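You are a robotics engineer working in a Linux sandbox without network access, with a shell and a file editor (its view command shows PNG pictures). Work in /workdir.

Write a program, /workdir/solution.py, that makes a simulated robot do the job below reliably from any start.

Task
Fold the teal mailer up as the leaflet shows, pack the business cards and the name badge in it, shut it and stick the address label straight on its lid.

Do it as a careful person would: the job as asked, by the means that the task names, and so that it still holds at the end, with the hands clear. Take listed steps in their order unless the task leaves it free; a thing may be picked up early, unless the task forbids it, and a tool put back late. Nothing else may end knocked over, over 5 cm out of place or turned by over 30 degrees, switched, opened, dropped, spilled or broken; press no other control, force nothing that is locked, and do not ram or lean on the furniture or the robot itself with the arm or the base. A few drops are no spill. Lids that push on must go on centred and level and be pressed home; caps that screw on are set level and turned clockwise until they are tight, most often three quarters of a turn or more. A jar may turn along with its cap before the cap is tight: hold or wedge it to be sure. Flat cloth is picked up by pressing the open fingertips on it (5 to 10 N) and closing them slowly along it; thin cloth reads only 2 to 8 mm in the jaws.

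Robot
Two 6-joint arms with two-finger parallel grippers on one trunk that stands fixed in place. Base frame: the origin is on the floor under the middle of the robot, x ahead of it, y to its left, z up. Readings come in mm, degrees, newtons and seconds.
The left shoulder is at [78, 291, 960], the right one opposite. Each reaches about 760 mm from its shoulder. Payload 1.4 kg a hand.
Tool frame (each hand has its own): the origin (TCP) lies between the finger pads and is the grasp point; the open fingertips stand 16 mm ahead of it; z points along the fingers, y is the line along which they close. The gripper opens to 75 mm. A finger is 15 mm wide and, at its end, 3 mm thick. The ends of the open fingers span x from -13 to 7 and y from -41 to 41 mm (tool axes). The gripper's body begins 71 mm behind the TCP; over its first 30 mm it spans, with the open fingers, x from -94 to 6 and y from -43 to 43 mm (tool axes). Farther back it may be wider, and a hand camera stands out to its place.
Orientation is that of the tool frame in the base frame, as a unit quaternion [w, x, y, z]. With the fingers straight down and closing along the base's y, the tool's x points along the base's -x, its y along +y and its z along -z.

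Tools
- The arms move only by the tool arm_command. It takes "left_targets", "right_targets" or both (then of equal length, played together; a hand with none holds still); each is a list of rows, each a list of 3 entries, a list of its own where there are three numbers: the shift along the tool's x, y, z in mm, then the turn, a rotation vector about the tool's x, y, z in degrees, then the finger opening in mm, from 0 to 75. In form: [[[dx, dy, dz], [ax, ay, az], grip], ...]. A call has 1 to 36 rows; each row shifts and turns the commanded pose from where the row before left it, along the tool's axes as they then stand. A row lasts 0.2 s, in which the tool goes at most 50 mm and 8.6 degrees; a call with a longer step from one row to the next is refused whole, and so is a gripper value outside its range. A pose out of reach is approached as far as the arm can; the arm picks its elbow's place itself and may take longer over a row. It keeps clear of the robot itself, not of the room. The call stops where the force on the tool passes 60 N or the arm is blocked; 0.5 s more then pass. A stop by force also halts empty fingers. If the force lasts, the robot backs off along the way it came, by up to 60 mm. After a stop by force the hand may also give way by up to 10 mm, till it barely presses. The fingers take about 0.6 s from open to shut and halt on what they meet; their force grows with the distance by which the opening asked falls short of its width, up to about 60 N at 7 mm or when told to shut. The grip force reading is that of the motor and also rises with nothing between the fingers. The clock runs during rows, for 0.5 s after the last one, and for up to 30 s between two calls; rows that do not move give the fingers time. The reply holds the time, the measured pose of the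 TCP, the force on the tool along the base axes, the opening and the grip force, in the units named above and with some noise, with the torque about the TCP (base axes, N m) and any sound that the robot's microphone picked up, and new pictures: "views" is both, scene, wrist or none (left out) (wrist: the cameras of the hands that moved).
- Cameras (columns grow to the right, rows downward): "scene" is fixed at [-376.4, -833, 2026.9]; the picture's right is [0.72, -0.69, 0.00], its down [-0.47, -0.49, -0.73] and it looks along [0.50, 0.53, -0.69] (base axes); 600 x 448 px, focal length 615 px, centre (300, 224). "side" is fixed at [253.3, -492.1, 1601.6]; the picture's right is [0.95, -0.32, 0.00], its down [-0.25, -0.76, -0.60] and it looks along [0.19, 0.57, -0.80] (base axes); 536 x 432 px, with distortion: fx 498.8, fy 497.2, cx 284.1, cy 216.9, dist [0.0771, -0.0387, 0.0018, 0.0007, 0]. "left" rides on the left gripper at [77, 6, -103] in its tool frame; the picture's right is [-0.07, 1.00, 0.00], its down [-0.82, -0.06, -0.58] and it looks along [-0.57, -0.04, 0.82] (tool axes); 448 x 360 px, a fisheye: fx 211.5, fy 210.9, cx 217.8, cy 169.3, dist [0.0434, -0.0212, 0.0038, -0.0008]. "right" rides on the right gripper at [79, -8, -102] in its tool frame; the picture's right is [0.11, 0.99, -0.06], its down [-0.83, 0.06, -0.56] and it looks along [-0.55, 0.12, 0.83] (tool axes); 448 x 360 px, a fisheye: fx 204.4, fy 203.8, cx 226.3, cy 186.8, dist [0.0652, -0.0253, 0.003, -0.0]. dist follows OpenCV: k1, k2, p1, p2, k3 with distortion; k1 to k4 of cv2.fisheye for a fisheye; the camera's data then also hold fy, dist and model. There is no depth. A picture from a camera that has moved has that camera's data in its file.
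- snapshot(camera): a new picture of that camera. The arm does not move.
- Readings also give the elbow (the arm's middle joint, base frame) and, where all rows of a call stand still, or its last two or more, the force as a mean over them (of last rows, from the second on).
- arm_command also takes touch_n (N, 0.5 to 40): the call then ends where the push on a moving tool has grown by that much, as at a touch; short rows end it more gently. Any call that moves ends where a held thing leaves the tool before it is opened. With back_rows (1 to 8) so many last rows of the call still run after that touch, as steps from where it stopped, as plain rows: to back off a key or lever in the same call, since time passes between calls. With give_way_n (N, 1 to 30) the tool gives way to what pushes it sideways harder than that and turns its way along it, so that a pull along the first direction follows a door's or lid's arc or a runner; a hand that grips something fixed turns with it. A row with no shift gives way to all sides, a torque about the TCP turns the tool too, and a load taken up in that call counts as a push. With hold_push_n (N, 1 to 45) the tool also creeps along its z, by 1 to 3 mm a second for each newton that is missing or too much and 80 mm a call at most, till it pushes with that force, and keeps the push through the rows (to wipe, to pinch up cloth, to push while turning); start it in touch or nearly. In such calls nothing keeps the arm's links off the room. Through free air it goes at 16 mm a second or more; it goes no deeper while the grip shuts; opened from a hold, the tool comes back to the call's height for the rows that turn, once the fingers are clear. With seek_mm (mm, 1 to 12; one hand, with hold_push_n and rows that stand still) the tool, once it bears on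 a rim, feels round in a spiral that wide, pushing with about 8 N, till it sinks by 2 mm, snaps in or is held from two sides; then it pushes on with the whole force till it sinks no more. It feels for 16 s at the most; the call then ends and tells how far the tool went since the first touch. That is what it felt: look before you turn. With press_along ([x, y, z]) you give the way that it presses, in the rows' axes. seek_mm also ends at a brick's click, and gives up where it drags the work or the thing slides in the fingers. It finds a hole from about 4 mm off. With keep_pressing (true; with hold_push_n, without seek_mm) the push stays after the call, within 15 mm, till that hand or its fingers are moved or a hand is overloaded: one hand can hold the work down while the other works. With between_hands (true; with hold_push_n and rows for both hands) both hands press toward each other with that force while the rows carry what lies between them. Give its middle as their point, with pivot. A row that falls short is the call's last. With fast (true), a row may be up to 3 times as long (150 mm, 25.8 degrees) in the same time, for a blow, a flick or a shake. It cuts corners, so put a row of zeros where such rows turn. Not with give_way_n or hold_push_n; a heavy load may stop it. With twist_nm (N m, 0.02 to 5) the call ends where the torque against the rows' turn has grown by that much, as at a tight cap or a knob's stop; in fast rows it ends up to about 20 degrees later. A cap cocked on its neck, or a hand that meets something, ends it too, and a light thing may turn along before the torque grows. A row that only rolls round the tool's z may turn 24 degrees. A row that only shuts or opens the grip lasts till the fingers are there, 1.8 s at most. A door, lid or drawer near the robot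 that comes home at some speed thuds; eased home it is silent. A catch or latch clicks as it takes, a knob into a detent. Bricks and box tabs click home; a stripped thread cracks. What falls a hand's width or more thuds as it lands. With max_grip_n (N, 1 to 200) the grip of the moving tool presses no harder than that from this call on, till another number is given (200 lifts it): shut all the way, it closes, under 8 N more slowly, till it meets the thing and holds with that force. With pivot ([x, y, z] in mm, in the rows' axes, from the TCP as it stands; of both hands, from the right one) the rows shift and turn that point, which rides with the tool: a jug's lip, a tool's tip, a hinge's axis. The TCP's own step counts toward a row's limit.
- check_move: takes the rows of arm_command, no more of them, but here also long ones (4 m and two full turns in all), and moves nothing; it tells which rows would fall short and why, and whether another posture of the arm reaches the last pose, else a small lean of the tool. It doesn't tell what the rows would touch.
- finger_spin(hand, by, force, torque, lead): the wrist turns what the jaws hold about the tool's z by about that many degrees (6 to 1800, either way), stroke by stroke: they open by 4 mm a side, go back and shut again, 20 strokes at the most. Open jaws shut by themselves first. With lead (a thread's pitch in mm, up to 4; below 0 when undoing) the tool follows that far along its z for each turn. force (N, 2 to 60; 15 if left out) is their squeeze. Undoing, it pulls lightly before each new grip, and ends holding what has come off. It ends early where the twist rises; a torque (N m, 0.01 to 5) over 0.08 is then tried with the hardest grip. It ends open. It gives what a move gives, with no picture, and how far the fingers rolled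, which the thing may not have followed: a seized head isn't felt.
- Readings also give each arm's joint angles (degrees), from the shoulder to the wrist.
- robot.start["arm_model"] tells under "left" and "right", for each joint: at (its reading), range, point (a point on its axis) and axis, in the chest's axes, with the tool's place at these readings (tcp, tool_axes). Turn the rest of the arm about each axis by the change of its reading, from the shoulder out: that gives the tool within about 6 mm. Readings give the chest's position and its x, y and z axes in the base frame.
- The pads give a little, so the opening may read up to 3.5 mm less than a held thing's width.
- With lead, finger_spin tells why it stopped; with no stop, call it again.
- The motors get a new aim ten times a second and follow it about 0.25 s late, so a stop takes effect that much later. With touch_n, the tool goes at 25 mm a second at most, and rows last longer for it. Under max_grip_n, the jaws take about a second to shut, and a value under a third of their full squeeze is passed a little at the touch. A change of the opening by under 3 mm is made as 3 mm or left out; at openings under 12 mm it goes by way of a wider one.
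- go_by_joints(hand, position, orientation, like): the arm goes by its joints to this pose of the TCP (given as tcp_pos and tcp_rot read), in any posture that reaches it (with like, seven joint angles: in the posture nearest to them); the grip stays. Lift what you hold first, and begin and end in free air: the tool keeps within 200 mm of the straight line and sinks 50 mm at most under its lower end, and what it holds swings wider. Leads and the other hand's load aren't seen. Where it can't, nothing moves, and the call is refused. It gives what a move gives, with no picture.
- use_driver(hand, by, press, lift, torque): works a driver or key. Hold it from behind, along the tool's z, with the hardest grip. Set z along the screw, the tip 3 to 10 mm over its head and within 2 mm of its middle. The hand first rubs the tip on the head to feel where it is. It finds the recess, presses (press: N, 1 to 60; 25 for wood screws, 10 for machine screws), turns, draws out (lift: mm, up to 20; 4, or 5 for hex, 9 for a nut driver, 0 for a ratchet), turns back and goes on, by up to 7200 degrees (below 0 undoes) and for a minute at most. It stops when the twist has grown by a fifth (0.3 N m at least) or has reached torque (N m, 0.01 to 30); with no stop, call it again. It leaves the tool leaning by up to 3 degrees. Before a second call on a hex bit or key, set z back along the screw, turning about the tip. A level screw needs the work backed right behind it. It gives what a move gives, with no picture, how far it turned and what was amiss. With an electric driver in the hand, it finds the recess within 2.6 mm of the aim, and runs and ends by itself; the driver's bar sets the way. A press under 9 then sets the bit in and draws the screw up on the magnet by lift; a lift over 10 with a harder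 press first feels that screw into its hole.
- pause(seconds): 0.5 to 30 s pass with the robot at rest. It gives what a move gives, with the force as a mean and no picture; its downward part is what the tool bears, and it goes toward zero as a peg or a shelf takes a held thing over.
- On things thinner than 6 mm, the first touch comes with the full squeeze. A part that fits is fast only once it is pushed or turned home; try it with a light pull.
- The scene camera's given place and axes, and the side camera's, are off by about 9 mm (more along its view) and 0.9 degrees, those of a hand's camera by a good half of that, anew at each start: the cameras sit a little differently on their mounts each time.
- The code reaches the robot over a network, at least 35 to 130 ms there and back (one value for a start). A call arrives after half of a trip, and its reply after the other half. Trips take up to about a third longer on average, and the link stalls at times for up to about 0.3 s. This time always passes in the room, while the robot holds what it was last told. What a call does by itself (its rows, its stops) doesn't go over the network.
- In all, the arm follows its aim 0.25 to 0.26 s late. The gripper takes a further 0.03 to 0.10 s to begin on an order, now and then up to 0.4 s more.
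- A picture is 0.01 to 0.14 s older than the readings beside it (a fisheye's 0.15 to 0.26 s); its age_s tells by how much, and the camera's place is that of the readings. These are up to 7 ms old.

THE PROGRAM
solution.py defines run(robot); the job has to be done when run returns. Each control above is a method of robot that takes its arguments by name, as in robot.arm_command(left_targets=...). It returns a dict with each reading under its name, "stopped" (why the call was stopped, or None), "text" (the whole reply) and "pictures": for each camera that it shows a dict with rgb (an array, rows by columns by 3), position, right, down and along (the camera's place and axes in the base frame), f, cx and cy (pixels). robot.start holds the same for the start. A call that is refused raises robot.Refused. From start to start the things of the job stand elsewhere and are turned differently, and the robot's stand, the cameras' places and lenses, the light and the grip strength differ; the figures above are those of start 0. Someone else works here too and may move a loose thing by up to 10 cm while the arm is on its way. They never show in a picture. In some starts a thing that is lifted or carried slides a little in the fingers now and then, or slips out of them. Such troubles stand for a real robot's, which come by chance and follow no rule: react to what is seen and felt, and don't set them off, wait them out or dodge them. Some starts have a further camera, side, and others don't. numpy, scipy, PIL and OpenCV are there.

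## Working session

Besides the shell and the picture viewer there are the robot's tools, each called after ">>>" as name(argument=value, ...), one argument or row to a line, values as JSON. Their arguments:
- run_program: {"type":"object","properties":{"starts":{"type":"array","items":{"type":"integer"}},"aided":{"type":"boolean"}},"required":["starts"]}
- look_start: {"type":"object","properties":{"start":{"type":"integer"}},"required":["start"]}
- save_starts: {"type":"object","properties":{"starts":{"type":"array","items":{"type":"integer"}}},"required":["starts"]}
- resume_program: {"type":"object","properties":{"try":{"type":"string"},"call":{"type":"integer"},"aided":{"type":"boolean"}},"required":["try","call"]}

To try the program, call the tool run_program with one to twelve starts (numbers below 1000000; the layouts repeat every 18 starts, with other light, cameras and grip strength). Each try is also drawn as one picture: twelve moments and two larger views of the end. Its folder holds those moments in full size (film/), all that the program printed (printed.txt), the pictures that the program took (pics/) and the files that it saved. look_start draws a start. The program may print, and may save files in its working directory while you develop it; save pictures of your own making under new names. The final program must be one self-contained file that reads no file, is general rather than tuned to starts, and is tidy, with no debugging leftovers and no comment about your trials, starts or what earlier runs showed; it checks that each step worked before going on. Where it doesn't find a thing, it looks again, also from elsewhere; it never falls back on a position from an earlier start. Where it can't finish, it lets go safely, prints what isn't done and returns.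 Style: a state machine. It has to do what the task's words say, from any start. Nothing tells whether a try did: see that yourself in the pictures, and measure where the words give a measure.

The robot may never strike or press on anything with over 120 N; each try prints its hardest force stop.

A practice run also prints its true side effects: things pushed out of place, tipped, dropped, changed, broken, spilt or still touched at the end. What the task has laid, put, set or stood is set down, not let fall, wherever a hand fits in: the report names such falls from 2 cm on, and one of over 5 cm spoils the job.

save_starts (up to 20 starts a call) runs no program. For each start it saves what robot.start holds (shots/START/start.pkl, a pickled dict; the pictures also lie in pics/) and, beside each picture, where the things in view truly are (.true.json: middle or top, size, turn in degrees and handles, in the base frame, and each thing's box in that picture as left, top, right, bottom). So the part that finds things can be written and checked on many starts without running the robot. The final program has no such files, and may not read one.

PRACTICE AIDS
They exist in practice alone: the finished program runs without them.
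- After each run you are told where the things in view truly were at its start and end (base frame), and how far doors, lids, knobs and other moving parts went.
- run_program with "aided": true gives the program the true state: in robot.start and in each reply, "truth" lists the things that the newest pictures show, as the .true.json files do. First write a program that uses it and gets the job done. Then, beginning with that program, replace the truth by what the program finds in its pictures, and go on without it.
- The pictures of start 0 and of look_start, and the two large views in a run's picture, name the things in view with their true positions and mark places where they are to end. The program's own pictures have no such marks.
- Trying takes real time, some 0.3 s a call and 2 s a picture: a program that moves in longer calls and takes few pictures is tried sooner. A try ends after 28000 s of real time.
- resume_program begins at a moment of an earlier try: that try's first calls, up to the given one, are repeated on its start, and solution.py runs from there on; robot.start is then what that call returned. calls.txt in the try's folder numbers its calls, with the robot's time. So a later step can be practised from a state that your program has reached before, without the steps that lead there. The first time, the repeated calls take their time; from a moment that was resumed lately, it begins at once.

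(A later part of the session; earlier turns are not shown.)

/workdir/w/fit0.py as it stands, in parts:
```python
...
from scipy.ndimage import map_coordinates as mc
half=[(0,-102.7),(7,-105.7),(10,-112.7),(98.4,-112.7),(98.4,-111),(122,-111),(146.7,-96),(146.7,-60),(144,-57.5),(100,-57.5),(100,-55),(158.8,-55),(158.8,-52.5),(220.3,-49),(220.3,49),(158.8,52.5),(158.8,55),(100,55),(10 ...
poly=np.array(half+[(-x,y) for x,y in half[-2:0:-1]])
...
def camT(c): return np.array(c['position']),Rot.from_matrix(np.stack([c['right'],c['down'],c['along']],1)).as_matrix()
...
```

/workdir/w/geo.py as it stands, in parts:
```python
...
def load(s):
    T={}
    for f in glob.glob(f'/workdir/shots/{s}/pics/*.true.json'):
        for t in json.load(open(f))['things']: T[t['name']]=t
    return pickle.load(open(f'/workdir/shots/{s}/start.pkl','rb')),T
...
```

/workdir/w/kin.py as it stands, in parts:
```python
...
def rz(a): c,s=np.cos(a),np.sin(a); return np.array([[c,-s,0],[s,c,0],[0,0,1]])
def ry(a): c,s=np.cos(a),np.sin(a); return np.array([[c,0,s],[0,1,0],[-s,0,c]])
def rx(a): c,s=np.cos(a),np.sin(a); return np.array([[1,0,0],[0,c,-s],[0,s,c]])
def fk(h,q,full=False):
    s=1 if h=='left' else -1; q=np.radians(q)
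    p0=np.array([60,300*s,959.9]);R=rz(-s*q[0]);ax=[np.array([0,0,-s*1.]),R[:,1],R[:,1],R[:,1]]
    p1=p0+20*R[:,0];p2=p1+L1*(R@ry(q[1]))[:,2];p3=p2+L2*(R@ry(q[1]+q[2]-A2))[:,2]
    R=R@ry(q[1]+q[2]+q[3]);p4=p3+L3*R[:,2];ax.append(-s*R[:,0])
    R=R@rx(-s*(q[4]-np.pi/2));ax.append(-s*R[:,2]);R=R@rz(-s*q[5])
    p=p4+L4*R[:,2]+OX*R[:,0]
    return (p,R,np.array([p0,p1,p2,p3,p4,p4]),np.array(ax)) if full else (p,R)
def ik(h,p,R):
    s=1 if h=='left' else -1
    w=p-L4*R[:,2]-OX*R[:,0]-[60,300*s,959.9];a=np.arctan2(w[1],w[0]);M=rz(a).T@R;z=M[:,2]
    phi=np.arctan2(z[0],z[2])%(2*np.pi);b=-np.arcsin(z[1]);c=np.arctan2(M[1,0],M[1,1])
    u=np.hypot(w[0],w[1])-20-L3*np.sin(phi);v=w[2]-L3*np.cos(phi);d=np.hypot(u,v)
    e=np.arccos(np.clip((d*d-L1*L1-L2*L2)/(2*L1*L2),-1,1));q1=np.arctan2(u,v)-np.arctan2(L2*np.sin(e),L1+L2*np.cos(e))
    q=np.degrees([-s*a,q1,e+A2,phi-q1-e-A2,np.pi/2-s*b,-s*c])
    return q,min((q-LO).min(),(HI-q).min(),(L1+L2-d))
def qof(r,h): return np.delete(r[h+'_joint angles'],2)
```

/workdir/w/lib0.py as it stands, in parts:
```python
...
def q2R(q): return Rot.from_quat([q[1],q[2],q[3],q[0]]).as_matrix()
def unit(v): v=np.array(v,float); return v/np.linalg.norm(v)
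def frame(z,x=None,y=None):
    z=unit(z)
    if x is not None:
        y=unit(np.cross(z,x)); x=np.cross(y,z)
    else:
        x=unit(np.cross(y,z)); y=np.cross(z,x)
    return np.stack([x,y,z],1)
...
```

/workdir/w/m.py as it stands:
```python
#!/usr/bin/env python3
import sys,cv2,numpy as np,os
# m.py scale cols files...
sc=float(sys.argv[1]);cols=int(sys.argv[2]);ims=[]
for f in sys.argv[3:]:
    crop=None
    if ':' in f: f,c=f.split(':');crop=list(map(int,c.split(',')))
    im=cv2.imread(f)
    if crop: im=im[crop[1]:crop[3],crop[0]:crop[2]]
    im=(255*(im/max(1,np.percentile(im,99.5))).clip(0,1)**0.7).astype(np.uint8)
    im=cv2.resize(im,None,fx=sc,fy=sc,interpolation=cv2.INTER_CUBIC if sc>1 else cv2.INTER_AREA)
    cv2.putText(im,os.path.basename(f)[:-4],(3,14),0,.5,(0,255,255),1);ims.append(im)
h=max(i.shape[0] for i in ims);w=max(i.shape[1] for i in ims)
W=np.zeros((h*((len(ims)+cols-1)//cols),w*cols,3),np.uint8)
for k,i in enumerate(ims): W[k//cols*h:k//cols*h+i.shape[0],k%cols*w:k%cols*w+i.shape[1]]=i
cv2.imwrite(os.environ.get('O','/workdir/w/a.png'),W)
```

View /workdir/w/a.png

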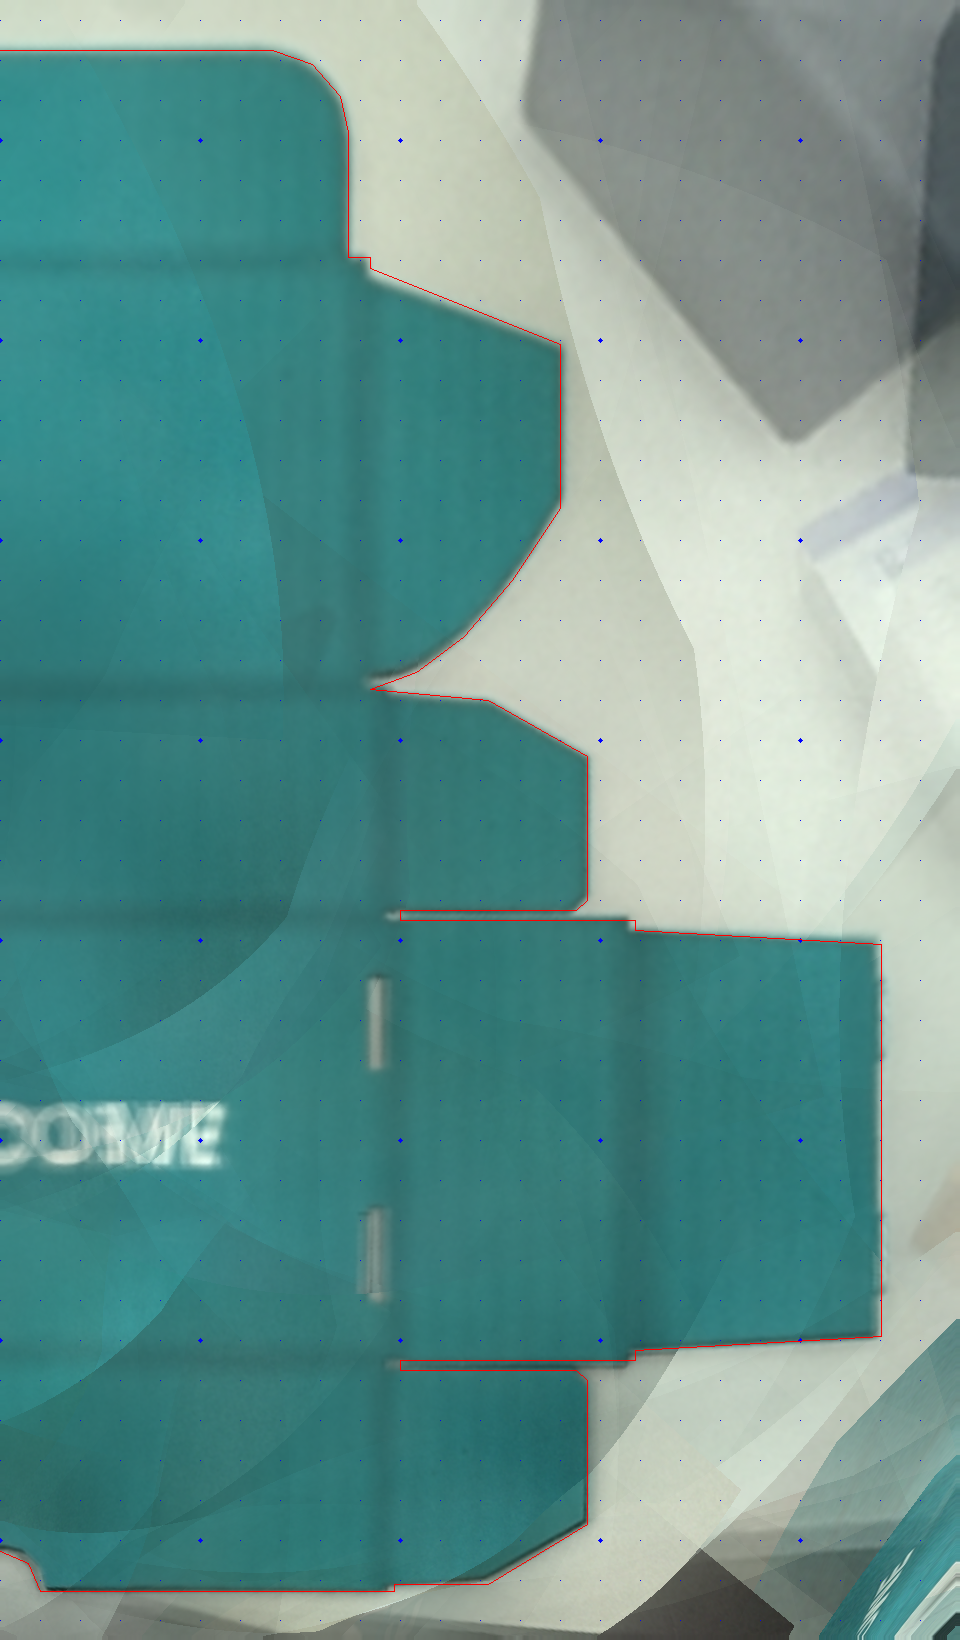

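```bash
cd /workdir/w; sed -i 's/(92.6,218)/(92.6,216)/; s/(140,199)/(140,198.5)/; s/(98.4,-111),(122,-111),(146.7,-96)/(98.4,-111.3),(122,-109.5),(146.7,-95.5)/; s/(146.7,96),(122,110),(92.6,112.8),(104,117)/(146.7,95.5),(122,109.5),(98.4,111.3),(92.6,112.8),(92.6,115.5),(104,118)/; s/(158.8,-52.5)/(158.8,-53)/; s/(158.8,52.5)/(158.8,53)/' fit0.py; python3 fit0.py >/dev/null; cat > t5.py <<'E'
from fit0 import *
from scipy.optimize import least_squares
res=pickle.load(open('fit0.pkl','rb'))
np.set_printoptions(precision=2)
def grav(h,q):
    p,R,P,A=fk(h,q,True)
    ms=[(1.47,(P[1]+P[2])/2,1),(0.98,(P[2]+P[3])/2,2),(.47,P[4]*.8+P[3]*.2-A[4]*(1 if h=='left' else -1)*-50,3),(.4,P[4],4),(.75,p-44*R[:,0]-95*R[:,2],5)]
    return np.array([sum(A[j]@np.cross(c-P[j],[0,0,-9.81e-3*m]) for m,c,k in ms if k>=j) for j in range(6)])
def design(h,q,dq,c,terms):
    p,R,P,A=fk(h,q,True);pc,Rc=camT(c);tau=grav(h,q)
    rot=lambda a,o:np.r_[np.cross(a,pc-o),a*200]*np.pi/180
    tr=lambda a:np.r_[a,0,0,0]
    J=[rot(A[j],P[j]) for j in range(6)];C={}
    C['off']=J;C['cam']=[tr(R[:,k]) for k in range(3)]+[rot(R[:,k],pc) for k in range(3)]
    C['base']=[tr(e) for e in np.eye(3)]; C['tilt']=[rot(e,P[0]) for e in np.eye(3)[:2]]
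    C['flex']=[J[j]*tau[j] for j in range(1,5)]
    C['back']=[J[j]*np.tanh(tau[j]/.1) for j in range(3,5)]
    C['dir']=[J[j]*np.sign(dq[j]) for j in range(6)]
    C['gain']=[J[j]*(q[j]-[30,35,100,0,90,0][j])/57.3 for j in range(6)]
    C['quad']=[J[j]*((q[j]-[30,35,100,0,90,0][j])/57.3)**2 for j in range(6)]
    C['len']=[tr(unit(P[j+1]-P[j])) for j in range(4)]
    C['twist']=[tr(A[1])]+[rot(a,P[j]) for j in (1,2,3) for a in (unit(P[j+1]-P[j]),np.cross(A[1],unit(P[j+1]-P[j])))]
    return np.array([v for t in terms for v in C[t]]).T,[len(C[t]) for t in terms]
if __name__=='__main__':
 for s in res:
  first,out=pickle.load(open(f'../runs/003_start{s}/log.pkl','rb'))
  for hh in('left','right'):
   for terms in(['off','cam','base'],['off','cam','base','flex'],['off','cam','base','flex','back'],['off','cam','base','flex','dir'],['off','cam','base','flex','gain'],['off','cam','base','flex','tilt','len','twist'],['off','cam','base','flex','back','dir','gain','quad','tilt','len']):
    As=[];bs=[];raw=[]
    for k,h,Mp,MR,f in res[s]:
        if h!=hh or f[2]<120 or f[3]>.5 or k%45==0: continue
        r=out[k][4];c=r['pictures'][h];q=qof(r,h);pc,Rc=camT(c)
        A,ns=design(h,q,q-qof(out[k-1][4],h),c,terms);b=np.r_[f[0]-pc,200*Rot.from_matrix(f[1]@Rc.T).as_rotvec()]
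        L=np.linalg.cholesky(np.linalg.inv(np.linalg.inv(f[4])*1+np.eye(6)*.3**2)).T;As.append(L@A);bs.append(L@b);raw.append((A,b,r[h+'_tcp_pos']-pc))
    As=np.array(As);bs=np.array(bs);w=np.ones(len(bs))
    for it in range(6):
        A=(As*w[:,None,None]).reshape(-1,As.shape[2]);x=np.linalg.solve(A.T@A+np.eye(A.shape[1])*.1,A.T@(bs*w[:,None]).ravel());e=np.sqrt(((As@x-bs)**2).mean(1));w=1/np.sqrt(1+(e/np.median(e)/2)**2)
    tip=np.array([(b-A@x)[:3]+np.cross((b-A@x)[3:]/200,d) for A,b,d in raw])
    print(s,hh,terms[3:],'chi %.2f'%np.median(e),'tip',np.median(abs(tip),0)*1.48)
   print({t:v for t,v in zip(terms,np.split(x,np.cumsum(ns)))})
E
python3 t5.py | sed 's/array//g'
```

```text
9 left [] chi 1.86 tip [0.9  2.97 0.82]
9 left ['flex'] chi 1.67 tip [0.59 2.82 1.02]
9 left ['flex', 'back'] chi 1.66 tip [0.64 2.82 1.  ]
9 left ['flex', 'dir'] chi 1.57 tip [0.59 2.77 0.93]
9 left ['flex', 'gain'] chi 1.63 tip [0.67 2.71 0.98]
9 left ['flex', 'tilt', 'len', 'twist'] chi 1.36 tip [0.77 2.57 0.69]
9 left ['flex', 'back', 'dir', 'gain', 'quad', 'tilt', 'len'] chi 1.20 tip [0.73 2.57 0.67]
{'off': ([-1.2 , -1.32, -1.09,  0.88, -3.94, -2.6 ]), 'cam': ([-9.17,  0.25,  0.23,  0.13, -0.06, -0.52]), 'base': ([ 9.04, -1.74, -0.91]), 'flex': ([0.16, 0.13, 0.17, 1.6 ]), 'back': ([0.21, 0.15]), 'dir': ([-0.08, -0.01,  0.01, -0.01, -0.02, -0.07]), 'gain': ([-0.1 , -0.18,  0.7 ,  0.02,  0.72,  0.04]), 'quad': ([-0.24,  0.14, -0.04,  0.15, -0.2 , -0.03]), 'tilt': ([ 0.36, -0.24]), 'len': ([-5.21, -3.16, -0.65,  0.92])}
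9 right [] chi 2.51 tip [1.47 3.47 1.2 ]
9 right ['flex'] chi 2.25 tip [1.42 3.57 1.62]
9 right ['flex', 'back'] chi 2.24 tip [1.37 3.45 1.65]
9 right ['flex', 'dir'] chi 2.20 tip [0.7  3.82 1.38]
9 right ['flex', 'gain'] chi 2.04 tip [0.98 3.18 1.57]
9 right ['flex', 'tilt', 'len', 'twist'] chi 1.70 tip [0.96 2.63 0.82]
9 right ['flex', 'back', 'dir', 'gain', 'quad', 'tilt', 'len'] chi 1.41 tip [0.91 2.44 0.72]
{'off': ([-0.08, -1.84, -0.15, -1.47, -0.69, -3.38]), 'cam': ([ 3.53, -2.07, -2.47, -0.08, -0.34,  0.51]), 'base': ([ 5.08,  2.22, -3.18]), 'flex': ([ 0.3 , -0.08, -0.02,  0.56]), 'back': ([2.5 , 0.13]), 'dir': ([-0.07, -0.01,  0.01,  0.01,  0.03,  0.  ]), 'gain': ([-0.67, -1.67,  0.5 , -0.08,  0.02, -0.  ]), 'quad': ([ 0.29,  0.2 ,  0.17, -0.03, -0.03, -0.03]), 'tilt': ([-0.23, -1.12]), 'len': ([ 0.02, -2.6 , -3.26, -2.22])}
12 left [] chi 3.15 tip [1.4  3.45 1.85]
12 left ['flex'] chi 2.82 tip [0.97 3.16 2.13]
12 left ['flex', 'back'] chi 2.81 tip [0.95 3.16 2.21]
12 left ['flex', 'dir'] chi 2.64 tip [0.83 3.2  2.21]
12 left ['flex', 'gain'] chi 2.50 tip [1.07 2.72 2.16]
12 left ['flex', 'tilt', 'len', 'twist'] chi 1.48 tip [0.68 1.85 0.72]
12 left ['flex', 'back', 'dir', 'gain', 'quad', 'tilt', 'len'] chi 1.47 tip [0.92 2.48 0.84]
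{'off': ([ 0.32,  1.18, -1.65,  0.21,  0.41, -3.52]), 'cam': ([ 0.81,  1.64, -0.65,  0.25, -0.16, -0.48]), 'base': ([ 4.25, -5.03, -2.04]), 'flex': ([0.08, 0.11, 0.25, 0.33]), 'back': ([-0.23,  0.28]), 'dir': ([-0.05, -0.01, -0.01, -0.01, -0.  , -0.03]), 'gain': ([-0.16,  0.01,  0.8 ,  0.31,  0.29,  0.02]), 'quad': ([ 0.04, -0.31,  0.12, -0.01,  0.24, -0.06]), 'tilt': ([ 0.31, -1.45]), 'len': ([-3.98, -3.93, -4.51, -0.96])}
12 right [] chi 2.78 tip [1.61 3.85 2.08]
12 right ['flex'] chi 2.45 tip [1.3  3.26 2.22]
12 right ['flex', 'back'] chi 2.44 tip [1.42 3.23 2.42]
12 right ['flex', 'dir'] chi 2.13 tip [1.31 3.33 2.34]
12 right ['flex', 'gain'] chi 2.31 tip [1.1  2.79 2.2 ]
12 right ['flex', 'tilt', 'len', 'twist'] chi 1.44 tip [0.87 2.08 1.03]
12 right ['flex', 'back', 'dir', 'gain', 'quad', 'tilt', 'len'] chi 1.18 tip [0.82 1.82 0.9 ]
{'off': ([ 0.14, -0.2 , -2.01,  1.02,  0.91,  1.45]), 'cam': ([  5.  ,   0.32, -14.88,  -0.45,   0.54,  -0.45]), 'base': ([ 3.76,  5.6 , -5.43]), 'flex': ([ 0.18,  0.12, -0.09,  0.92]), 'back': ([0.16, 0.2 ]), 'dir': ([-0.07, -0.02,  0.01,  0.02, -0.02, -0.03]), 'gain': ([-0.18, -0.3 ,  0.93,  0.1 ,  0.44,  0.01]), 'quad': ([ 0.16, -0.38,  0.21, -0.14,  0.05, -0.07]), 'tilt': ([-0.19, -1.4 ]), 'len': ([-2.05, -4.98, -4.49, -2.29])}
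5 left [] chi 2.81 tip [1.46 4.08 1.83]
5 left ['flex'] chi 2.61 tip [0.96 3.83 1.74]
5 left ['flex', 'back'] chi 2.62 tip [0.98 3.58 1.73]
5 left ['flex', 'dir'] chi 2.49 tip [0.99 3.52 1.75]
5 left ['flex', 'gain'] chi 2.47 tip [1.03 2.88 1.65]
5 left ['flex', 'tilt', 'len', 'twist'] chi 1.73 tip [0.83 2.35 0.71]
5 left ['flex', 'back', 'dir', 'gain', 'quad', 'tilt', 'len'] chi 1.50 tip [0.94 2.72 0.55]
{'off': ([ 0.4 , -0.99, -0.01, -0.23,  0.82,  2.04]), 'cam': ([-1.97, -1.68, -1.05, -0.56, -0.24,  0.12]), 'base': ([10.93, -3.48, -2.12]), 'flex': ([0.16, 0.01, 0.47, 1.15]), 'back': ([0.46, 0.16]), 'dir': ([-0.09, -0.02, -0.01, -0.  , -0.02, -0.02]), 'gain': ([-0.06, -0.43,  0.52,  0.26,  0.57,  0.01]), 'quad': ([ 0.21, -0.18, -0.02,  0.1 ,  0.05,  0.  ]), 'tilt': ([ 0.34, -1.02]), 'len': ([-5.75, -4.01, -2.25,  1.73])}
5 right [] chi 2.69 tip [0.97 2.11 1.83]
5 right ['flex'] chi 2.61 tip [0.95 1.82 1.83]
5 right ['flex', 'back'] chi 2.56 tip [1.01 1.93 1.93]
5 right ['flex', 'dir'] chi 2.40 tip [1.07 2.39 1.81]
5 right ['flex', 'gain'] chi 2.43 tip [0.99 1.82 1.55]
5 right ['flex', 'tilt', 'len', 'twist'] chi 1.61 tip [0.91 1.51 0.82]
5 right ['flex', 'back', 'dir', 'gain', 'quad', 'tilt', 'len'] chi 1.29 tip [0.86 1.25 0.78]
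{'off': ([-0.47, -0.45, -1.52,  3.82, -1.41, -1.21]), 'cam': ([ 0.58,  0.06,  9.95,  0.33, -0.41, -0.25]), 'base': ([ 9.91,  2.04, -7.82]), 'flex': ([ 0.24, -0.09,  0.11,  0.33]), 'back': ([0.1 , 0.25]), 'dir': ([-0.05, -0.01,  0.01, -0.01,  0.04, -0.04]), 'gain': ([-0.53, -1.14,  0.61,  0.17,  0.26,  0.05]), 'quad': ([ 0.35,  0.45,  0.03, -0.13,  0.23, -0.02]), 'tilt': ([-0.54, -1.25]), 'len': ([ 3.08, -3.47, -5.48, -4.52])}
```

```bash
cd /workdir/w; cat > t6.py <<'E'
from t5 import *
terms=['off','base','flex','tilt','len','back','cam'];CAL={}
for s in res:
  first,out=pickle.load(open(f'../runs/003_start{s}/log.pkl','rb'))
  for hh in('left','right'):
    As=[];bs=[]
    for k,h,Mp,MR,f in res[s]:
        if h!=hh or f[2]<120 or f[3]>.5: continue
        r=out[k][4];c=r['pictures'][h];q=qof(r,h);pc,Rc=camT(c)
        A,ns=design(h,q,q,c,terms);b=np.r_[f[0]-pc,200*Rot.from_matrix(f[1]@Rc.T).as_rotvec()]
        L=np.linalg.cholesky(np.linalg.inv(np.linalg.inv(f[4])*1+np.eye(6)*.3**2+np.outer(A[:,0],A[:,0])*.25**2)).T;As.append(L@A);bs.append(L@b)
    As=np.array(As);bs=np.array(bs);w=np.ones(len(bs));sg=np.array([2]*6+[5]*3+[.2,.2,.5,1]+[1,1]+[3]*4+[.2]*2+[5]*3+[.5]*3)
    for it in range(6):
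        A=(As*w[:,None,None]).reshape(-1,As.shape[2]);x=np.linalg.solve(A.T@A+np.diag(sg**-2),A.T@(bs*w[:,None]).ravel());e=np.sqrt(((As@x-bs)**2).mean(1));w=1/np.sqrt(1+(e/np.median(e)/2)**2)
    print(s,hh,np.median(e).round(2),x);CAL[s,hh]=x[:-6].round(3).tolist()
open('cal0.py','w').write('CAL='+repr(CAL)+'\n')
E
python3 t6.py
cat > lib1.py <<'E'
HANDS=('left','right')
def grav(h,p,R,P,A):
    ms=[(1.47,(P[1]+P[2])/2,1),(0.98,(P[2]+P[3])/2,2),(.47,P[4]*.8+P[3]*.2-A[4]*(1 if h=='left' else -1)*-50,3),(.4,P[4],4),(.75,p-44*R[:,0]-95*R[:,2],5)]
    return np.array([sum(-9.81e-3*m*(A[j][0]*(c[1]-P[j][1])-A[j][1]*(c[0]-P[j][0])) for m,c,k in ms if k>=j) for j in range(6)])
def err(h,q,x):
    p,R,P,A=fk(h,q,True);tau=grav(h,p,R,P,A);x=np.array(x)
    d=x[:6].copy();d[1:5]+=x[9:13]*tau[1:5];d[3:5]+=x[19:21]*np.tanh(tau[3:5]/.1);d=np.radians(d)
    t=np.radians([x[13],x[14],0])
    return (np.cross(A,p-P)*d[:,None]).sum(0)+np.cross(t,p-P[0])+x[6:9]+sum(x[15+j]*unit(P[j+1]-P[j]) for j in range(4)),d@A+t
def ori(h,p,tilt,side=0,roll=0):
    s=1 if h=='left' else -1
    return rz(np.arctan2(p[1]-300*s,p[0]-60))@ry(np.radians(180-tilt))@rx(np.radians(side))@rz(np.radians(roll))
SHORT=lambda n:''.join(w[0] for w in n.split()[2:])
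class X:
    def __init__(s,robot,st,cmd=None):
        s.r=robot;s.last=robot.start;s.st=st;s.log=[];s.T={}
        s.c={h:(np.array(s.last[h+'_tcp_pos'],float),q2R(s.last[h+'_tcp_rot'])) for h in HANDS}
        s.g={h:75. for h in HANDS}
        if cmd: s.c={h:(np.array(cmd[h][:3]),Rot.from_rotvec(cmd[h][3:6]).as_matrix()) for h in HANDS};s.g={h:cmd[h][6] for h in HANDS}
        s.t={h:s.true(h,*s.c[h]) for h in HANDS};s.take(s.last);s.n=0
    def take(s,r):
        s.seen=[t['name'] for t in r.get('truth',[])]
        for t in r.get('truth',[]): s.T[t['name']]=t
    def true(s,h,p,R):
        d,w=err(h,ik(h,p,R)[0],CAL[s.st,h]);return p+d,Rot.from_rotvec(w).as_matrix()@R
    def read(s,h,p,R):
        a,b=p,R
        for i in range(3):
            d,w=err(h,ik(h,a,b)[0],CAL[s.st,h]);a,b=p-d,Rot.from_rotvec(-w).as_matrix()@R
        return a,b
    def tip(s,h):
        p,R=s.true(h,np.array(s.last[h+'_tcp_pos']),q2R(s.last[h+'_tcp_rot']));return p+16*R[:,2]
    def go(s,v=30,w=8,views='none',tag='',**k):
        # waypoints: (tip position, R, grip)
        W={h:k.pop(h) for h in HANDS if h in k};W={h:(x if isinstance(x,list) else [x]) for h,x in W.items()}
        rows={h:[] for h in W};mg={h:99 for h in W}
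        for i in range(max(map(len,W.values()))):
            T={};n=1
            for h in W:
                p,R,g=W[h][min(i,len(W[h])-1)];p0,R0=s.t[h];p0=p0+16*R0[:,2]
                R=R0 if R is None else R;p=p0 if p is None else np.array(p,float);rv=Rot.from_matrix(R0.T@R).as_rotvec()
                if g is not None:s.g[h]=g
                T[h]=(p0,R0,p,rv);s.t[h]=(p-16*R[:,2],R);n=max(n,int(np.ceil(np.linalg.norm(p-p0)/v)),int(np.ceil(np.degrees(np.linalg.norm(rv))/w)))
            for h,(p0,R0,p,rv) in T.items():
                for j in range(1,n+1):
                    R=R0@Rot.from_rotvec(rv*j/n).as_matrix();a,b=s.read(h,p0+(p-p0)*j/n-16*R[:,2],R);a0,b0=s.c[h];mg[h]=min(mg[h],ik(h,a,b)[1])
                    rows[h].append([(b0.T@(a-a0)).tolist(),np.degrees(Rot.from_matrix(b0.T@b).as_rotvec()).tolist(),float(s.g[h])]);s.c[h]=(a,b)
        N=len(rows[h])
        for i in range(0,N,36):
            s.last=r=s.r.arm_command(views=views if i+36>=N else 'none',**{h+'_targets':rows[h][i:i+36] for h in W},**k);s.n+=1
            if r['stopped']: break
        s.take(r);s.log.append(r)
        print('#%d'%s.n,tag,*['%s tip%s e%s F%s w%.1f%s'%(h[0],s.tip(h),s.tip(h)-s.t[h][0]-16*s.t[h][1][:,2],np.array(r[h+'_force']),r[h+'_gripper_width'],' MARGIN %.0f'%mg[h] if mg[h]<1 else '') for h in W],r['stopped'] or '',*[f'{k}: {r[k]}' for k in r if k not in s.r.start and 'allow' not in k and 'mean' not in k])
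        if views!='none': s.show()
        open('cmds.txt','a').write('%d %r\n'%(s.n,{h:np.r_[s.c[h][0],Rot.from_matrix(s.c[h][1]).as_rotvec(),s.g[h]].round(5).tolist() for h in HANDS}))
        return r
    def show(s):
        m=s.T['teal mailer'];print('      M',m['centre'],m['yaw'],m['tilt'],' '.join('%s=%.0f'%(SHORT(n),s.T[n]['now']) for n in sorted(s.seen) if 'now' in s.T[n]))
    def snap(s,c):
        r=s.r.snapshot(camera=c);s.n+=1;s.take(r);s.show();return r
    def box(s):
        m=s.T['teal mailer'];c=np.array(m['centre']);R=rz(np.radians(m['yaw']));return (lambda x,y,z:c+R@[x,y,z]),R
E
cat > mk.sh <<'E'
cd /workdir/w; cat lib0.py kin.py cal0.py lib1.py - > ../solution.py
E
sh mk.sh <<'E'
def run(robot):
    b=X(robot,12);P,MR=b.box()
    p=P(60,10,0);Rr=ori('right',p,35,0,0)
    b.go(right=([300,-250,930],ori('right',[300,-250],10),0));b.go(right=(P(60,10,20),Rr,0))
    for z in(8,4,0,-4,-8,-12): b.go(right=(P(60,10,z),Rr,0),v=2)
    # left: flat of the finger against the front wall's edge
    Rl=MR@frame([.35,0,-1],y=[0,1,0])
    b.go(left=(P(-70,-125,40),Rl,0),views='both')
    for z in(6,2,-2,-5): b.go(left=(P(-70,-125,z),Rl,0),v=4)
    b.go(left=(P(-70,-115,-4),Rl,0),v=2,views='wrist')
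    b.go(left=(P(-70,-107,-4),Rl,0),v=2,views='wrist')
    for a in(5,12,20,30):
        a=np.radians(a);b.go(left=(P(-70,-55-52*np.cos(a),52*np.sin(a)-2),Rl,0),v=2,views='both')
    for y,z in((-85,25),(-70,35),(-58,40)): b.go(left=(P(-70,y,z),Rl,0),v=4,views='both')
    b.go(left=(P(-70,-125,40),Rl,0),v=6,views='both')
    robot.pause(seconds=20);b.snap('left')
E
```

```text
9 left 1.26 [-1.2  -0.91  0.22  0.74 -3.96 -2.01 10.51 -2.45 -3.36  0.06  0.02  0.33 -0.03  0.44 -0.16 -5.82 -0.63 -0.03  1.2   0.11  0.13 -8.97  1.62 -0.78  0.17 -0.04  0.06]
9 right 1.37 [-0.18  0.31  0.31 -0.14 -0.65 -2.8   6.66  3.09 -1.3   0.02  0.06  0.28 -0.18 -0.43 -0.87 -0.19 -1.84 -1.72 -1.6   0.07  0.15  3.87 -3.38 -2.69 -0.07 -0.33 -0.09]
12 left 1.39 [ 0.39  1.61 -0.54 -0.24  0.42 -2.88  5.95 -5.45 -3.75 -0.01  0.05  0.12 -0.04  0.41 -1.42 -6.15 -1.   -2.27 -1.7   0.05  0.16  0.8   3.06 -0.96  0.25 -0.16  0.1 ]
12 right 1.2 [  0.2    1.29  -0.92  -0.03   0.88   1.02   2.84   4.45  -3.02   0.01   0.08   0.28   0.27  -0.32  -1.34  -3.82  -1.6   -1.26  -2.66   0.12   0.09   5.72   1.32 -13.35  -0.43   0.52   0.03]
5 left 1.38 [ 0.47 -0.11  0.34 -0.12  0.85  1.88 11.67 -3.88 -1.34  0.04  0.05  0.29 -0.21  0.44 -0.92 -7.59 -2.55 -0.34  1.27  0.28  0.15 -1.73 -1.97 -0.64 -0.54 -0.19 -0.1 ]
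5 right 1.22 [-0.47  1.75 -1.66  2.94 -1.35 -1.34 10.61  1.97 -3.61 -0.02  0.08  0.21 -0.4  -0.79 -0.94 -0.25 -1.34 -2.   -3.86  0.11  0.14  1.21  0.5  10.6   0.34 -0.43 -0.07]
```

>>> run_program(
  starts=[12],
  aided=true,
)

```text
start 12: the program ran to its end; ended at 57 s after 25 calls; force stops 0; side effects: post box is still touched; picture: runs/004_start12/film.png
truly, at the start (base frame, mm): teal mailer middle [423.0, -19.0, 758.0], turned -85.0 degrees; business cards middle [555.0, -256.0, 767.0], turned -146.0 degrees; teal mailer inside top [427.0, -19.0, 759.0], turned -85.0 degrees; name badge middle [410.0, -282.0, 765.0], turned 55.0 degrees; address label middle [616.0, 239.0, 833.0], turned -124.0 degrees; name slat middle [331.0, -508.0, 774.0], turned -96.0 degrees; name slat middle [369.0, -512.0, 774.0], turned -96.0 degrees; teal mailer left front ear middle [331.0, 96.0, 758.0], turned to -0.0 degrees (shut 90.0, open 0.0); name slat middle [407.0, -516.0, 774.0], turned -96.0 degrees; teal mailer front wall middle [340.0, -26.0, 758.0], turned to 0.0 degrees (shut 90.0, open 0.0); slat holder middle [426.0, -518.0, 764.0], turned -96.0 degrees; name slat middle [445.0, -520.0, 774.0], turned -96.0 degrees; teal mailer left outer wall middle [412.0, 111.0, 758.0], turned to 0.0 degrees (shut 90.0, open 0.0); teal mailer left wall top middle [409.0, 142.0, 758.0], turned to 0.0 degrees (shut 90.0, open 0.0); teal mailer left inner wall middle [407.0, 172.0, 758.0], turned to 0.0 degrees (shut 90.0, open 0.0); name slat middle [483.0, -525.0, 774.0], turned -96.0 degrees
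truly, at the end (base frame, mm): teal mailer middle [428.0, -16.0, 758.0], turned -85.0 degrees; business cards middle [555.0, -256.0, 767.0], turned -146.0 degrees; teal mailer inside top [432.0, -16.0, 759.0], turned -85.0 degrees; name badge middle [410.0, -282.0, 765.0], turned 55.0 degrees; address label middle [616.0, 239.0, 833.0], turned -124.0 degrees; teal mailer right outer wall middle [439.0, -146.0, 758.0], turned to 0.0 degrees (shut 90.0, open 0.0); teal mailer left front ear middle [335.0, 99.0, 758.0], turned to 0.0 degrees (shut 90.0, open 0.0); teal mailer right wall top middle [442.0, -177.0, 758.0], turned to -0.0 degrees (shut 90.0, open 0.0); teal mailer right back ear middle [521.0, -131.0, 758.0], turned to 0.0 degrees (shut 90.0, open 0.0); teal mailer right front ear middle [357.0, -146.0, 758.0], turned to 0.0 degrees (shut 90.0, open 0.0); teal mailer back wall middle [512.0, -9.0, 758.0], turned to -0.0 degrees (shut 90.0, open 0.0); teal mailer front wall middle [345.0, -24.0, 758.0], turned to 0.0 degrees (shut 90.0, open 0.0); teal mailer right inner wall middle [445.0, -208.0, 758.0], turned to 0.0 degrees (shut 90.0, open 0.0); teal mailer left outer wall middle [417.0, 113.0, 758.0], turned to -0.0 degrees (shut 90.0, open 0.0); teal mailer left wall top middle [414.0, 144.0, 758.0], turned to 0.0 degrees (shut 90.0, open 0.0); teal mailer right lid wing middle [606.0, -115.0, 758.0], turned to 0.0 degrees (shut 90.0, open 0.0)
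truly, parts that move: teal mailer left front ear turns from 90 (shut) to 0 (open) degrees: -0 at the start, -0 to -0 on the way, 0 at the end; teal mailer front wall turns from 90 (shut) to 0 (open) degrees: 0 at the start, 0 to 0 on the way, 0 at the end; teal mailer left outer wall turns from 90 (shut) to 0 (open) degrees: 0 at the start, 0 to 0 on the way, -0 at the end; teal mailer left wall top turns from 90 (shut) to 0 (open) degrees: 0 at the start, 0 to 0 on the way, 0 at the end; teal mailer left inner wall turns from 90 (shut) to 0 (open) degrees: 0 at the start, 0 to 0 on the way, -0 at the end; teal mailer right front ear turns from 90 (shut) to 0 (open) degrees: -0 at the start, -0 to -0 on the way, 0 at the end; teal mailer right inner wall turns from 90 (shut) to 0 (open) degrees: 0 at the start, 0 to 0 on the way, 0 at the end; teal mailer right wall top turns from 90 (shut) to 0 (open) degrees: 0 at the start, 0 to 0 on the way, -0 at the end
5] w0.0 
#7  r tip[442.3 -76.  761.5] e[ 4.1  1.9 11.5] F[-1.8 -1.5  2.4] w0.0 
#8  r tip[444.2 -74.5 761.8] e[ 6.   3.4 15.8] F[-2.6 -2.   7.5] w0.0 
#9  l tip[292.9  37.4 800.5] e[ 0.6 -2.5  2.5] F[ 0.3 -0.3  0.8] w0.0 
      M [428.0, -16.0, 758.0] -85.0 0 bw=-0 fw=0 lfe=0 low=0 lwt=-0 rbe=0 rfe=0 riw=-0 rlw=0 row=0 rwt=-0
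#10  l tip[293.1  39.3 765.2] e[ 0.7 -0.5  1.2] F[-0.6 -1.1  0.4] w0.0 
#11  l tip[293.3  38.9 761.1] e[ 1.  -1.   1.1] F[ 0.  -0.1  1. ] w0.0 
#12  l tip[292.5  38.3 757.3] e[ 0.2 -1.5  1.3] F[-1.3  1.6  0.9] w0.0 
#13  l tip[293.2  39.  756.5] e[ 0.8 -0.8  3.5] F[-0.4  1.6  6.1] w0.0 
#14  l tip[294.3  39.7 756.4] e[-8.  -1.   2.4] F[-2.1  0.4  2.7] w0.0 
      M [428.0, -16.0, 758.0] -85.0 0 bw=-0 fw=0 lfe=0 low=0 lwt=0 rbe=0 rfe=0 riw=-0 rlw=0 row=0 rwt=-0
#15  l tip[303.8  42.3 756. ] e[-6.5  0.8  2. ] F[-1.9  0.8  3.5] w0.0 
      M [428.0, -16.0, 758.0] -85.0 0 bw=-0 fw=0 lfe=0 liw=-0 low=0 lwt=0 rbe=0 rfe=0 riw=-0 row=0 rwt=-0
#16  l tip[305.3  42.1 757.3] e[-5.2  0.7 -3.2] F[-0.4 -0.1 -0.5] w0.0 
      M [428.0, -16.0, 758.0] -85.0 0 bw=0 fw=0 lfe=0 liw=-0 low=0 lwt=-0 rbe=0 rfe=0 riw=-0 row=0 rwt=-0
#17  l tip[308.3  40.5 763.2] e[-3.2 -1.  -3.6] F[-0.2  0.6 -0.3] w0.0 
      M [428.0, -16.0, 758.0] -85.0 0 bw=-0 fw=0 lfe=0 liw=-0 low=0 lwt=-0 rbe=0 rfe=0 riw=-0 row=0 rwt=-0
#18  l tip[309.7  41.3 770.3] e[-3.7 -0.4 -3.5] F[-0.6  0.1 -0.5] w0.0 
      M [428.0, -16.0, 758.0] -85.0 0 bw=-0 fw=0 lfe=0 liw=-0 low=0 lwt=-0 rbe=0 rfe=0 riw=-0 row=0 rwt=-0
#19  l tip[314.1  41.8 779.5] e[-3.1 -0.2 -2.5] F[ 0.4 -1.7  0. ] w0.0 
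      M [428.0, -16.0, 758.0] -85.0 0 bw=-0 fw=0 lfe=0 liw=-0 low=0 lwt=-0 rbe=0 rfe=0 riw=-0 row=0 rwt=-0
#20  l tip[331.1  44.  783.4] e[-1.1  0.7  0.4] F[0.  0.5 0.8] w0.0 
      M [428.0, -16.0, 758.0] -85.0 0 bw=-0 fw=0 lfe=0 liw=-0 low=0 lwt=-0 rbe=0 rfe=0 riw=-0 row=0 rwt=-0
#21  l tip[346.5  44.6 792.8] e[-0.6 -0.  -0.2] F[-1.2  1.5 -0.3] w0.0 
      M [428.0, -16.0, 758.0] -85.0 0 bw=-0 fw=0 lfe=0 liw=-0 low=0 lwt=-0 rbe=0 rfe=0 riw=0 row=0 rwt=-0
#22  l tip[358.8  46.  798.5] e[-0.3  0.3  0.5] F[-0.6  0.2  0.4] w0.0 
      M [428.0, -16.0, 758.0] -85.0 0 bw=-0 fw=0 lfe=0 liw=-0 low=0 lwt=-0 rbe=0 rfe=0 riw=0 row=0 rwt=-0
#23  l tip[291.1  40.9 796.3] e[-1.3  1.1 -1.7] F[ 0.6 -0.4 -0.4] w0.0 
      M [428.0, -16.0, 758.0] -85.0 0 bw=-0 fw=0 lfe=0 low=0 lwt=-0 rbe=0 rfe=0 riw=0 rlw=0 row=0 rwt=-0
      M [428.0, -16.0, 758.0] -85.0 0 bw=-0 fw=0 lfe=0 low=-0 lwt=0 rbe=0 rfe=0 riw=0 rlw=0 row=0 rwt=-0
```

```bash
cd /workdir; d=$(ls -d runs/* | tail -1); head -c 2000 $d/printed.txt; cd $d/pics; /workdir/w/m.py 1 4 $(ls *left.png | tail -8)
```

```text
#1  r tip[ 298.6 -252.8  929.5] e[-1.4 -2.8 -0.5] F[ 1.9 -0.4  0.8] w0.0 
#2  r tip[438.4 -80.1 777.5] e[ 0.2 -2.2 -0.5] F[ 1.6 -0.2  0.2] w0.0 
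#3  r tip[439.  -78.5 768.3] e[ 0.8 -0.6  2.3] F[ 0.3 -0.7 -0.9] w0.0 
#4  r tip[438.3 -78.3 764.1] e[ 0.1 -0.4  2.1] F[ 0.7 -0.1  0.1] w0.0 
#5  r tip[439.1 -77.7 761.8] e[0.9 0.2 3.8] F[-0.5 -1.3  3.1] w0.0 
#6  r tip[441.5 -78.1 761.7] e[ 3.4 -0.2  7.7] F[-2.7 -2.2  5.5] w0.0 
#7  r tip[442.3 -76.  761.5] e[ 4.1  1.9 11.5] F[-1.8 -1.5  2.4] w0.0 
#8  r tip[444.2 -74.5 761.8] e[ 6.   3.4 15.8] F[-2.6 -2.   7.5] w0.0 
#9  l tip[292.9  37.4 800.5] e[ 0.6 -2.5  2.5] F[ 0.3 -0.3  0.8] w0.0 
      M [428.0, -16.0, 758.0] -85.0 0 bw=-0 fw=0 lfe=0 low=0 lwt=-0 rbe=0 rfe=0 riw=-0 rlw=0 row=0 rwt=-0
#10  l tip[293.1  39.3 765.2] e[ 0.7 -0.5  1.2] F[-0.6 -1.1  0.4] w0.0 
#11  l tip[293.3  38.9 761.1] e[ 1.  -1.   1.1] F[ 0.  -0.1  1. ] w0.0 
#12  l tip[292.5  38.3 757.3] e[ 0.2 -1.5  1.3] F[-1.3  1.6  0.9] w0.0 
#13  l tip[293.2  39.  756.5] e[ 0.8 -0.8  3.5] F[-0.4  1.6  6.1] w0.0 
#14  l tip[294.3  39.7 756.4] e[-8.  -1.   2.4] F[-2.1  0.4  2.7] w0.0 
      M [428.0, -16.0, 758.0] -85.0 0 bw=-0 fw=0 lfe=0 low=0 lwt=0 rbe=0 rfe=0 riw=-0 rlw=0 row=0 rwt=-0
#15  l tip[303.8  42.3 756. ] e[-6.5  0.8  2. ] F[-1.9  0.8  3.5] w0.0 
      M [428.0, -16.0, 758.0] -85.0 0 bw=-0 fw=0 lfe=0 liw=-0 low=0 lwt=0 rbe=0 rfe=0 riw=-0 row=0 rwt=-0
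#16  l tip[305.3  42.1 757.3] e[-5.2  0.7 -3.2] F[-0.4 -0.1 -0.5] w0.0 
      M [428.0, -16.0, 758.0] -85.0 0 bw=0 fw=0 lfe=0 liw=-0 low=0 lwt=-0 rbe=0 rfe=0 riw=-0 row=0 rwt=-0
#17  l tip[308.3  40.5 763.2] e[-3.2 -1.  -3.6] F[-0.2  0.6 -0.3] w0.0 
      M [428.0, -16.0, 758.0] -85.0 0 bw=-0 fw=0 lfe=0 liw=-0 low=0 lwt=-0 rbe=0 rfe=0 riw=-0 row=0 rwt=-0
#18  l tip[309.7  41.3 770.3] e[-3.7 -0.4 -3.5] F[-0.6  0.1 -0.5] w0.0 
      M [428.0, -16.0, 758.0] -85.0 0 bw=-0 fw=0 lfe=0 liw=-0 low=0 lwt=-0 rbe=0 rfe=0 riw=-0 row=0 rwt=-0
#19  l tip[314.1  41.8 779.5] e[-3.1 -0.2 -2.5] F[ 0.4 -1.7  0. ] w0.0 
    
```

View /workdir/w/a.png

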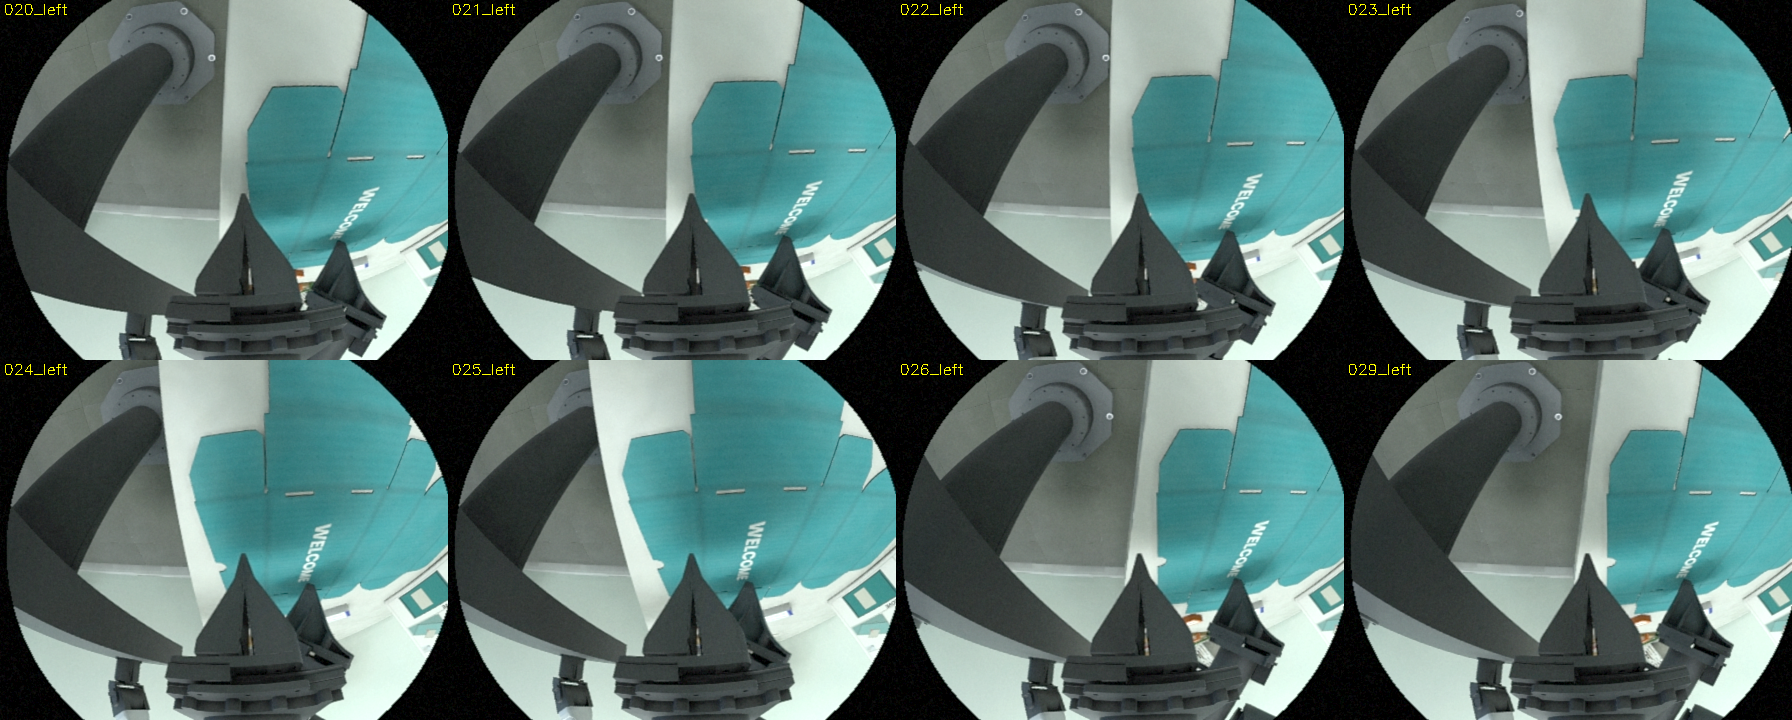

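```bash
cd /workdir/w; cat > t7.py <<'E'
from kin import *; from lib0 import *
np.set_printoptions(precision=2)
for s in (9,12,5):
    first,out=pickle.load(open(f'../runs/003_start{s}/log.pkl','rb'))
    for hh in('left','right'):
        E=[];T=[]
        for h,p,R,r1,r in out:
            if h!=hh: continue
            qc=ik(h,p,R)[0]; q=qof(r1,h);pp,RR,P,A=fk(h,q,True)
            T.append(np.cross(A,pp-P)@r1[h+'_force']/1000+A@r1[h+'_torque']);E.append(np.radians(q-qc))
        E=np.array(E);T=np.array(T)
        print(s,hh,np.array([np.polyfit(E[:,j],T[:,j],1)[0] for j in range(6)]),np.array([np.corrcoef(E[:,j],T[:,j])[0,1] for j in range(6)]),T.std(0))
E
python3 t7.py
python3 - <<'E'
s=open('lib1.py').read()
s=s.replace("p,R,g=W[h][min(i,len(W[h])-1)];","p,R,g,F=(tuple(W[h][min(i,len(W[h])-1)])+((0,0,0),))[:4];F0=s.F[h];s.F[h]=np.array(F,float);")
s=s.replace("T[h]=(p0,R0,p,rv);","T[h]=(p0,R0,p,rv,F0);n=max(n,int(np.ceil(np.linalg.norm(F-F0)/3)));")
s=s.replace("for h,(p0,R0,p,rv) in","for h,(p0,R0,p,rv,F0) in")
s=s.replace("a0,b0=s.c[h];","a,b=push(h,a,b,F0+(s.F[h]-F0)*j/n);a0,b0=s.c[h];")
s=s.replace("s.take(s.last);s.n=0","s.take(s.last);s.n=0;s.F={h:np.zeros(3) for h in HANDS}")
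s=s.replace("class X:","""KP=np.array([80,80,80,10,10,10.])
def push(h,p,R,F):
    if not np.any(F): return p,R
    _,_,P,A=fk(h,ik(h,p,R)[0],True);d=np.cross(A,p+16*R[:,2]-P)@F/1000/KP
    return p+d@np.cross(A,p-P),Rot.from_rotvec(d@A).as_matrix()@R
class X:""")
s=s.replace("s.log.append(r)","s.log.append((r,dict(s.c),dict(s.F)))")
open('lib1.py','w').write(s)
E
sh mk.sh <<'E'
def run(robot):
    b=X(robot,12);P,MR=b.box()
    p=P(60,10,0);Rr=ori('right',p,35,0,0)
    b.go(right=([300,-250,930],ori('right',[300,-250],10),0));b.go(right=(P(60,10,20),Rr,0))
    b.go(right=[(P(60,10,3),Rr,0),(None,None,0,(0,0,-12))],v=4)
    Rl=MR@frame([.35,0,-1],y=[0,1,0])
    b.go(left=(P(-70,-120,40),Rl,0),views='both');P,MR=b.box()
    b.go(left=[(P(-70,-120,-1),Rl,0),(None,None,0,(0,0,-3))],v=4)
    b.go(left=[(P(-70,-115,-1),Rl,0,MR@(0,6,-2))],v=2,views='wrist')
    for a in(5,12,20,30):
        a=np.radians(a);b.go(left=(P(-70,-58-58*np.cos(a),58*np.sin(a)-2),Rl,0,MR@(0,5*np.cos(a),1-5*np.sin(a))),v=2,views='wrist')
    for y,z in((-85,25),(-70,35),(-58,40)): b.go(left=(P(-70,y,z),Rl,0),v=4,views='wrist')
    b.go(left=(P(-70,-125,40),Rl,0),v=6,views='wrist')
    robot.pause(seconds=20);b.snap('left')
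    pickle.dump(b.log,open('log.pkl','wb'))
E
```

```text
9 left [-9.01 10.57  8.18 -5.03 -1.34  4.06] [-0.16  0.23  0.12 -0.12 -0.05  0.39] [0.26 0.36 0.56 0.37 0.13 0.06]
9 right [ 30.82  -0.85  31.85 -21.39  -2.98   4.29] [ 0.34 -0.02  0.49 -0.41 -0.1   0.31] [0.3  0.42 0.62 0.43 0.15 0.08]
12 left [ 9.27  1.32 26.2  -5.29 -3.97 -0.17] [ 0.1   0.03  0.33 -0.08 -0.15 -0.01] [0.33 0.36 0.67 0.46 0.13 0.07]
12 right [21.56 -7.89 23.26  0.32 -5.52 -0.9 ] [ 0.29 -0.17  0.36  0.01 -0.24 -0.06] [0.33 0.38 0.61 0.4  0.13 0.07]
5 left [ 24.85  -1.87  50.   -13.9   -4.58   2.46] [ 0.24 -0.03  0.51 -0.25 -0.15  0.16] [0.37 0.34 0.63 0.42 0.14 0.08]
5 right [  6.09 -12.05  18.37  -8.92  -2.63   3.85] [ 0.07 -0.32  0.26 -0.14 -0.12  0.25] [0.35 0.34 0.66 0.47 0.12 0.08]
```

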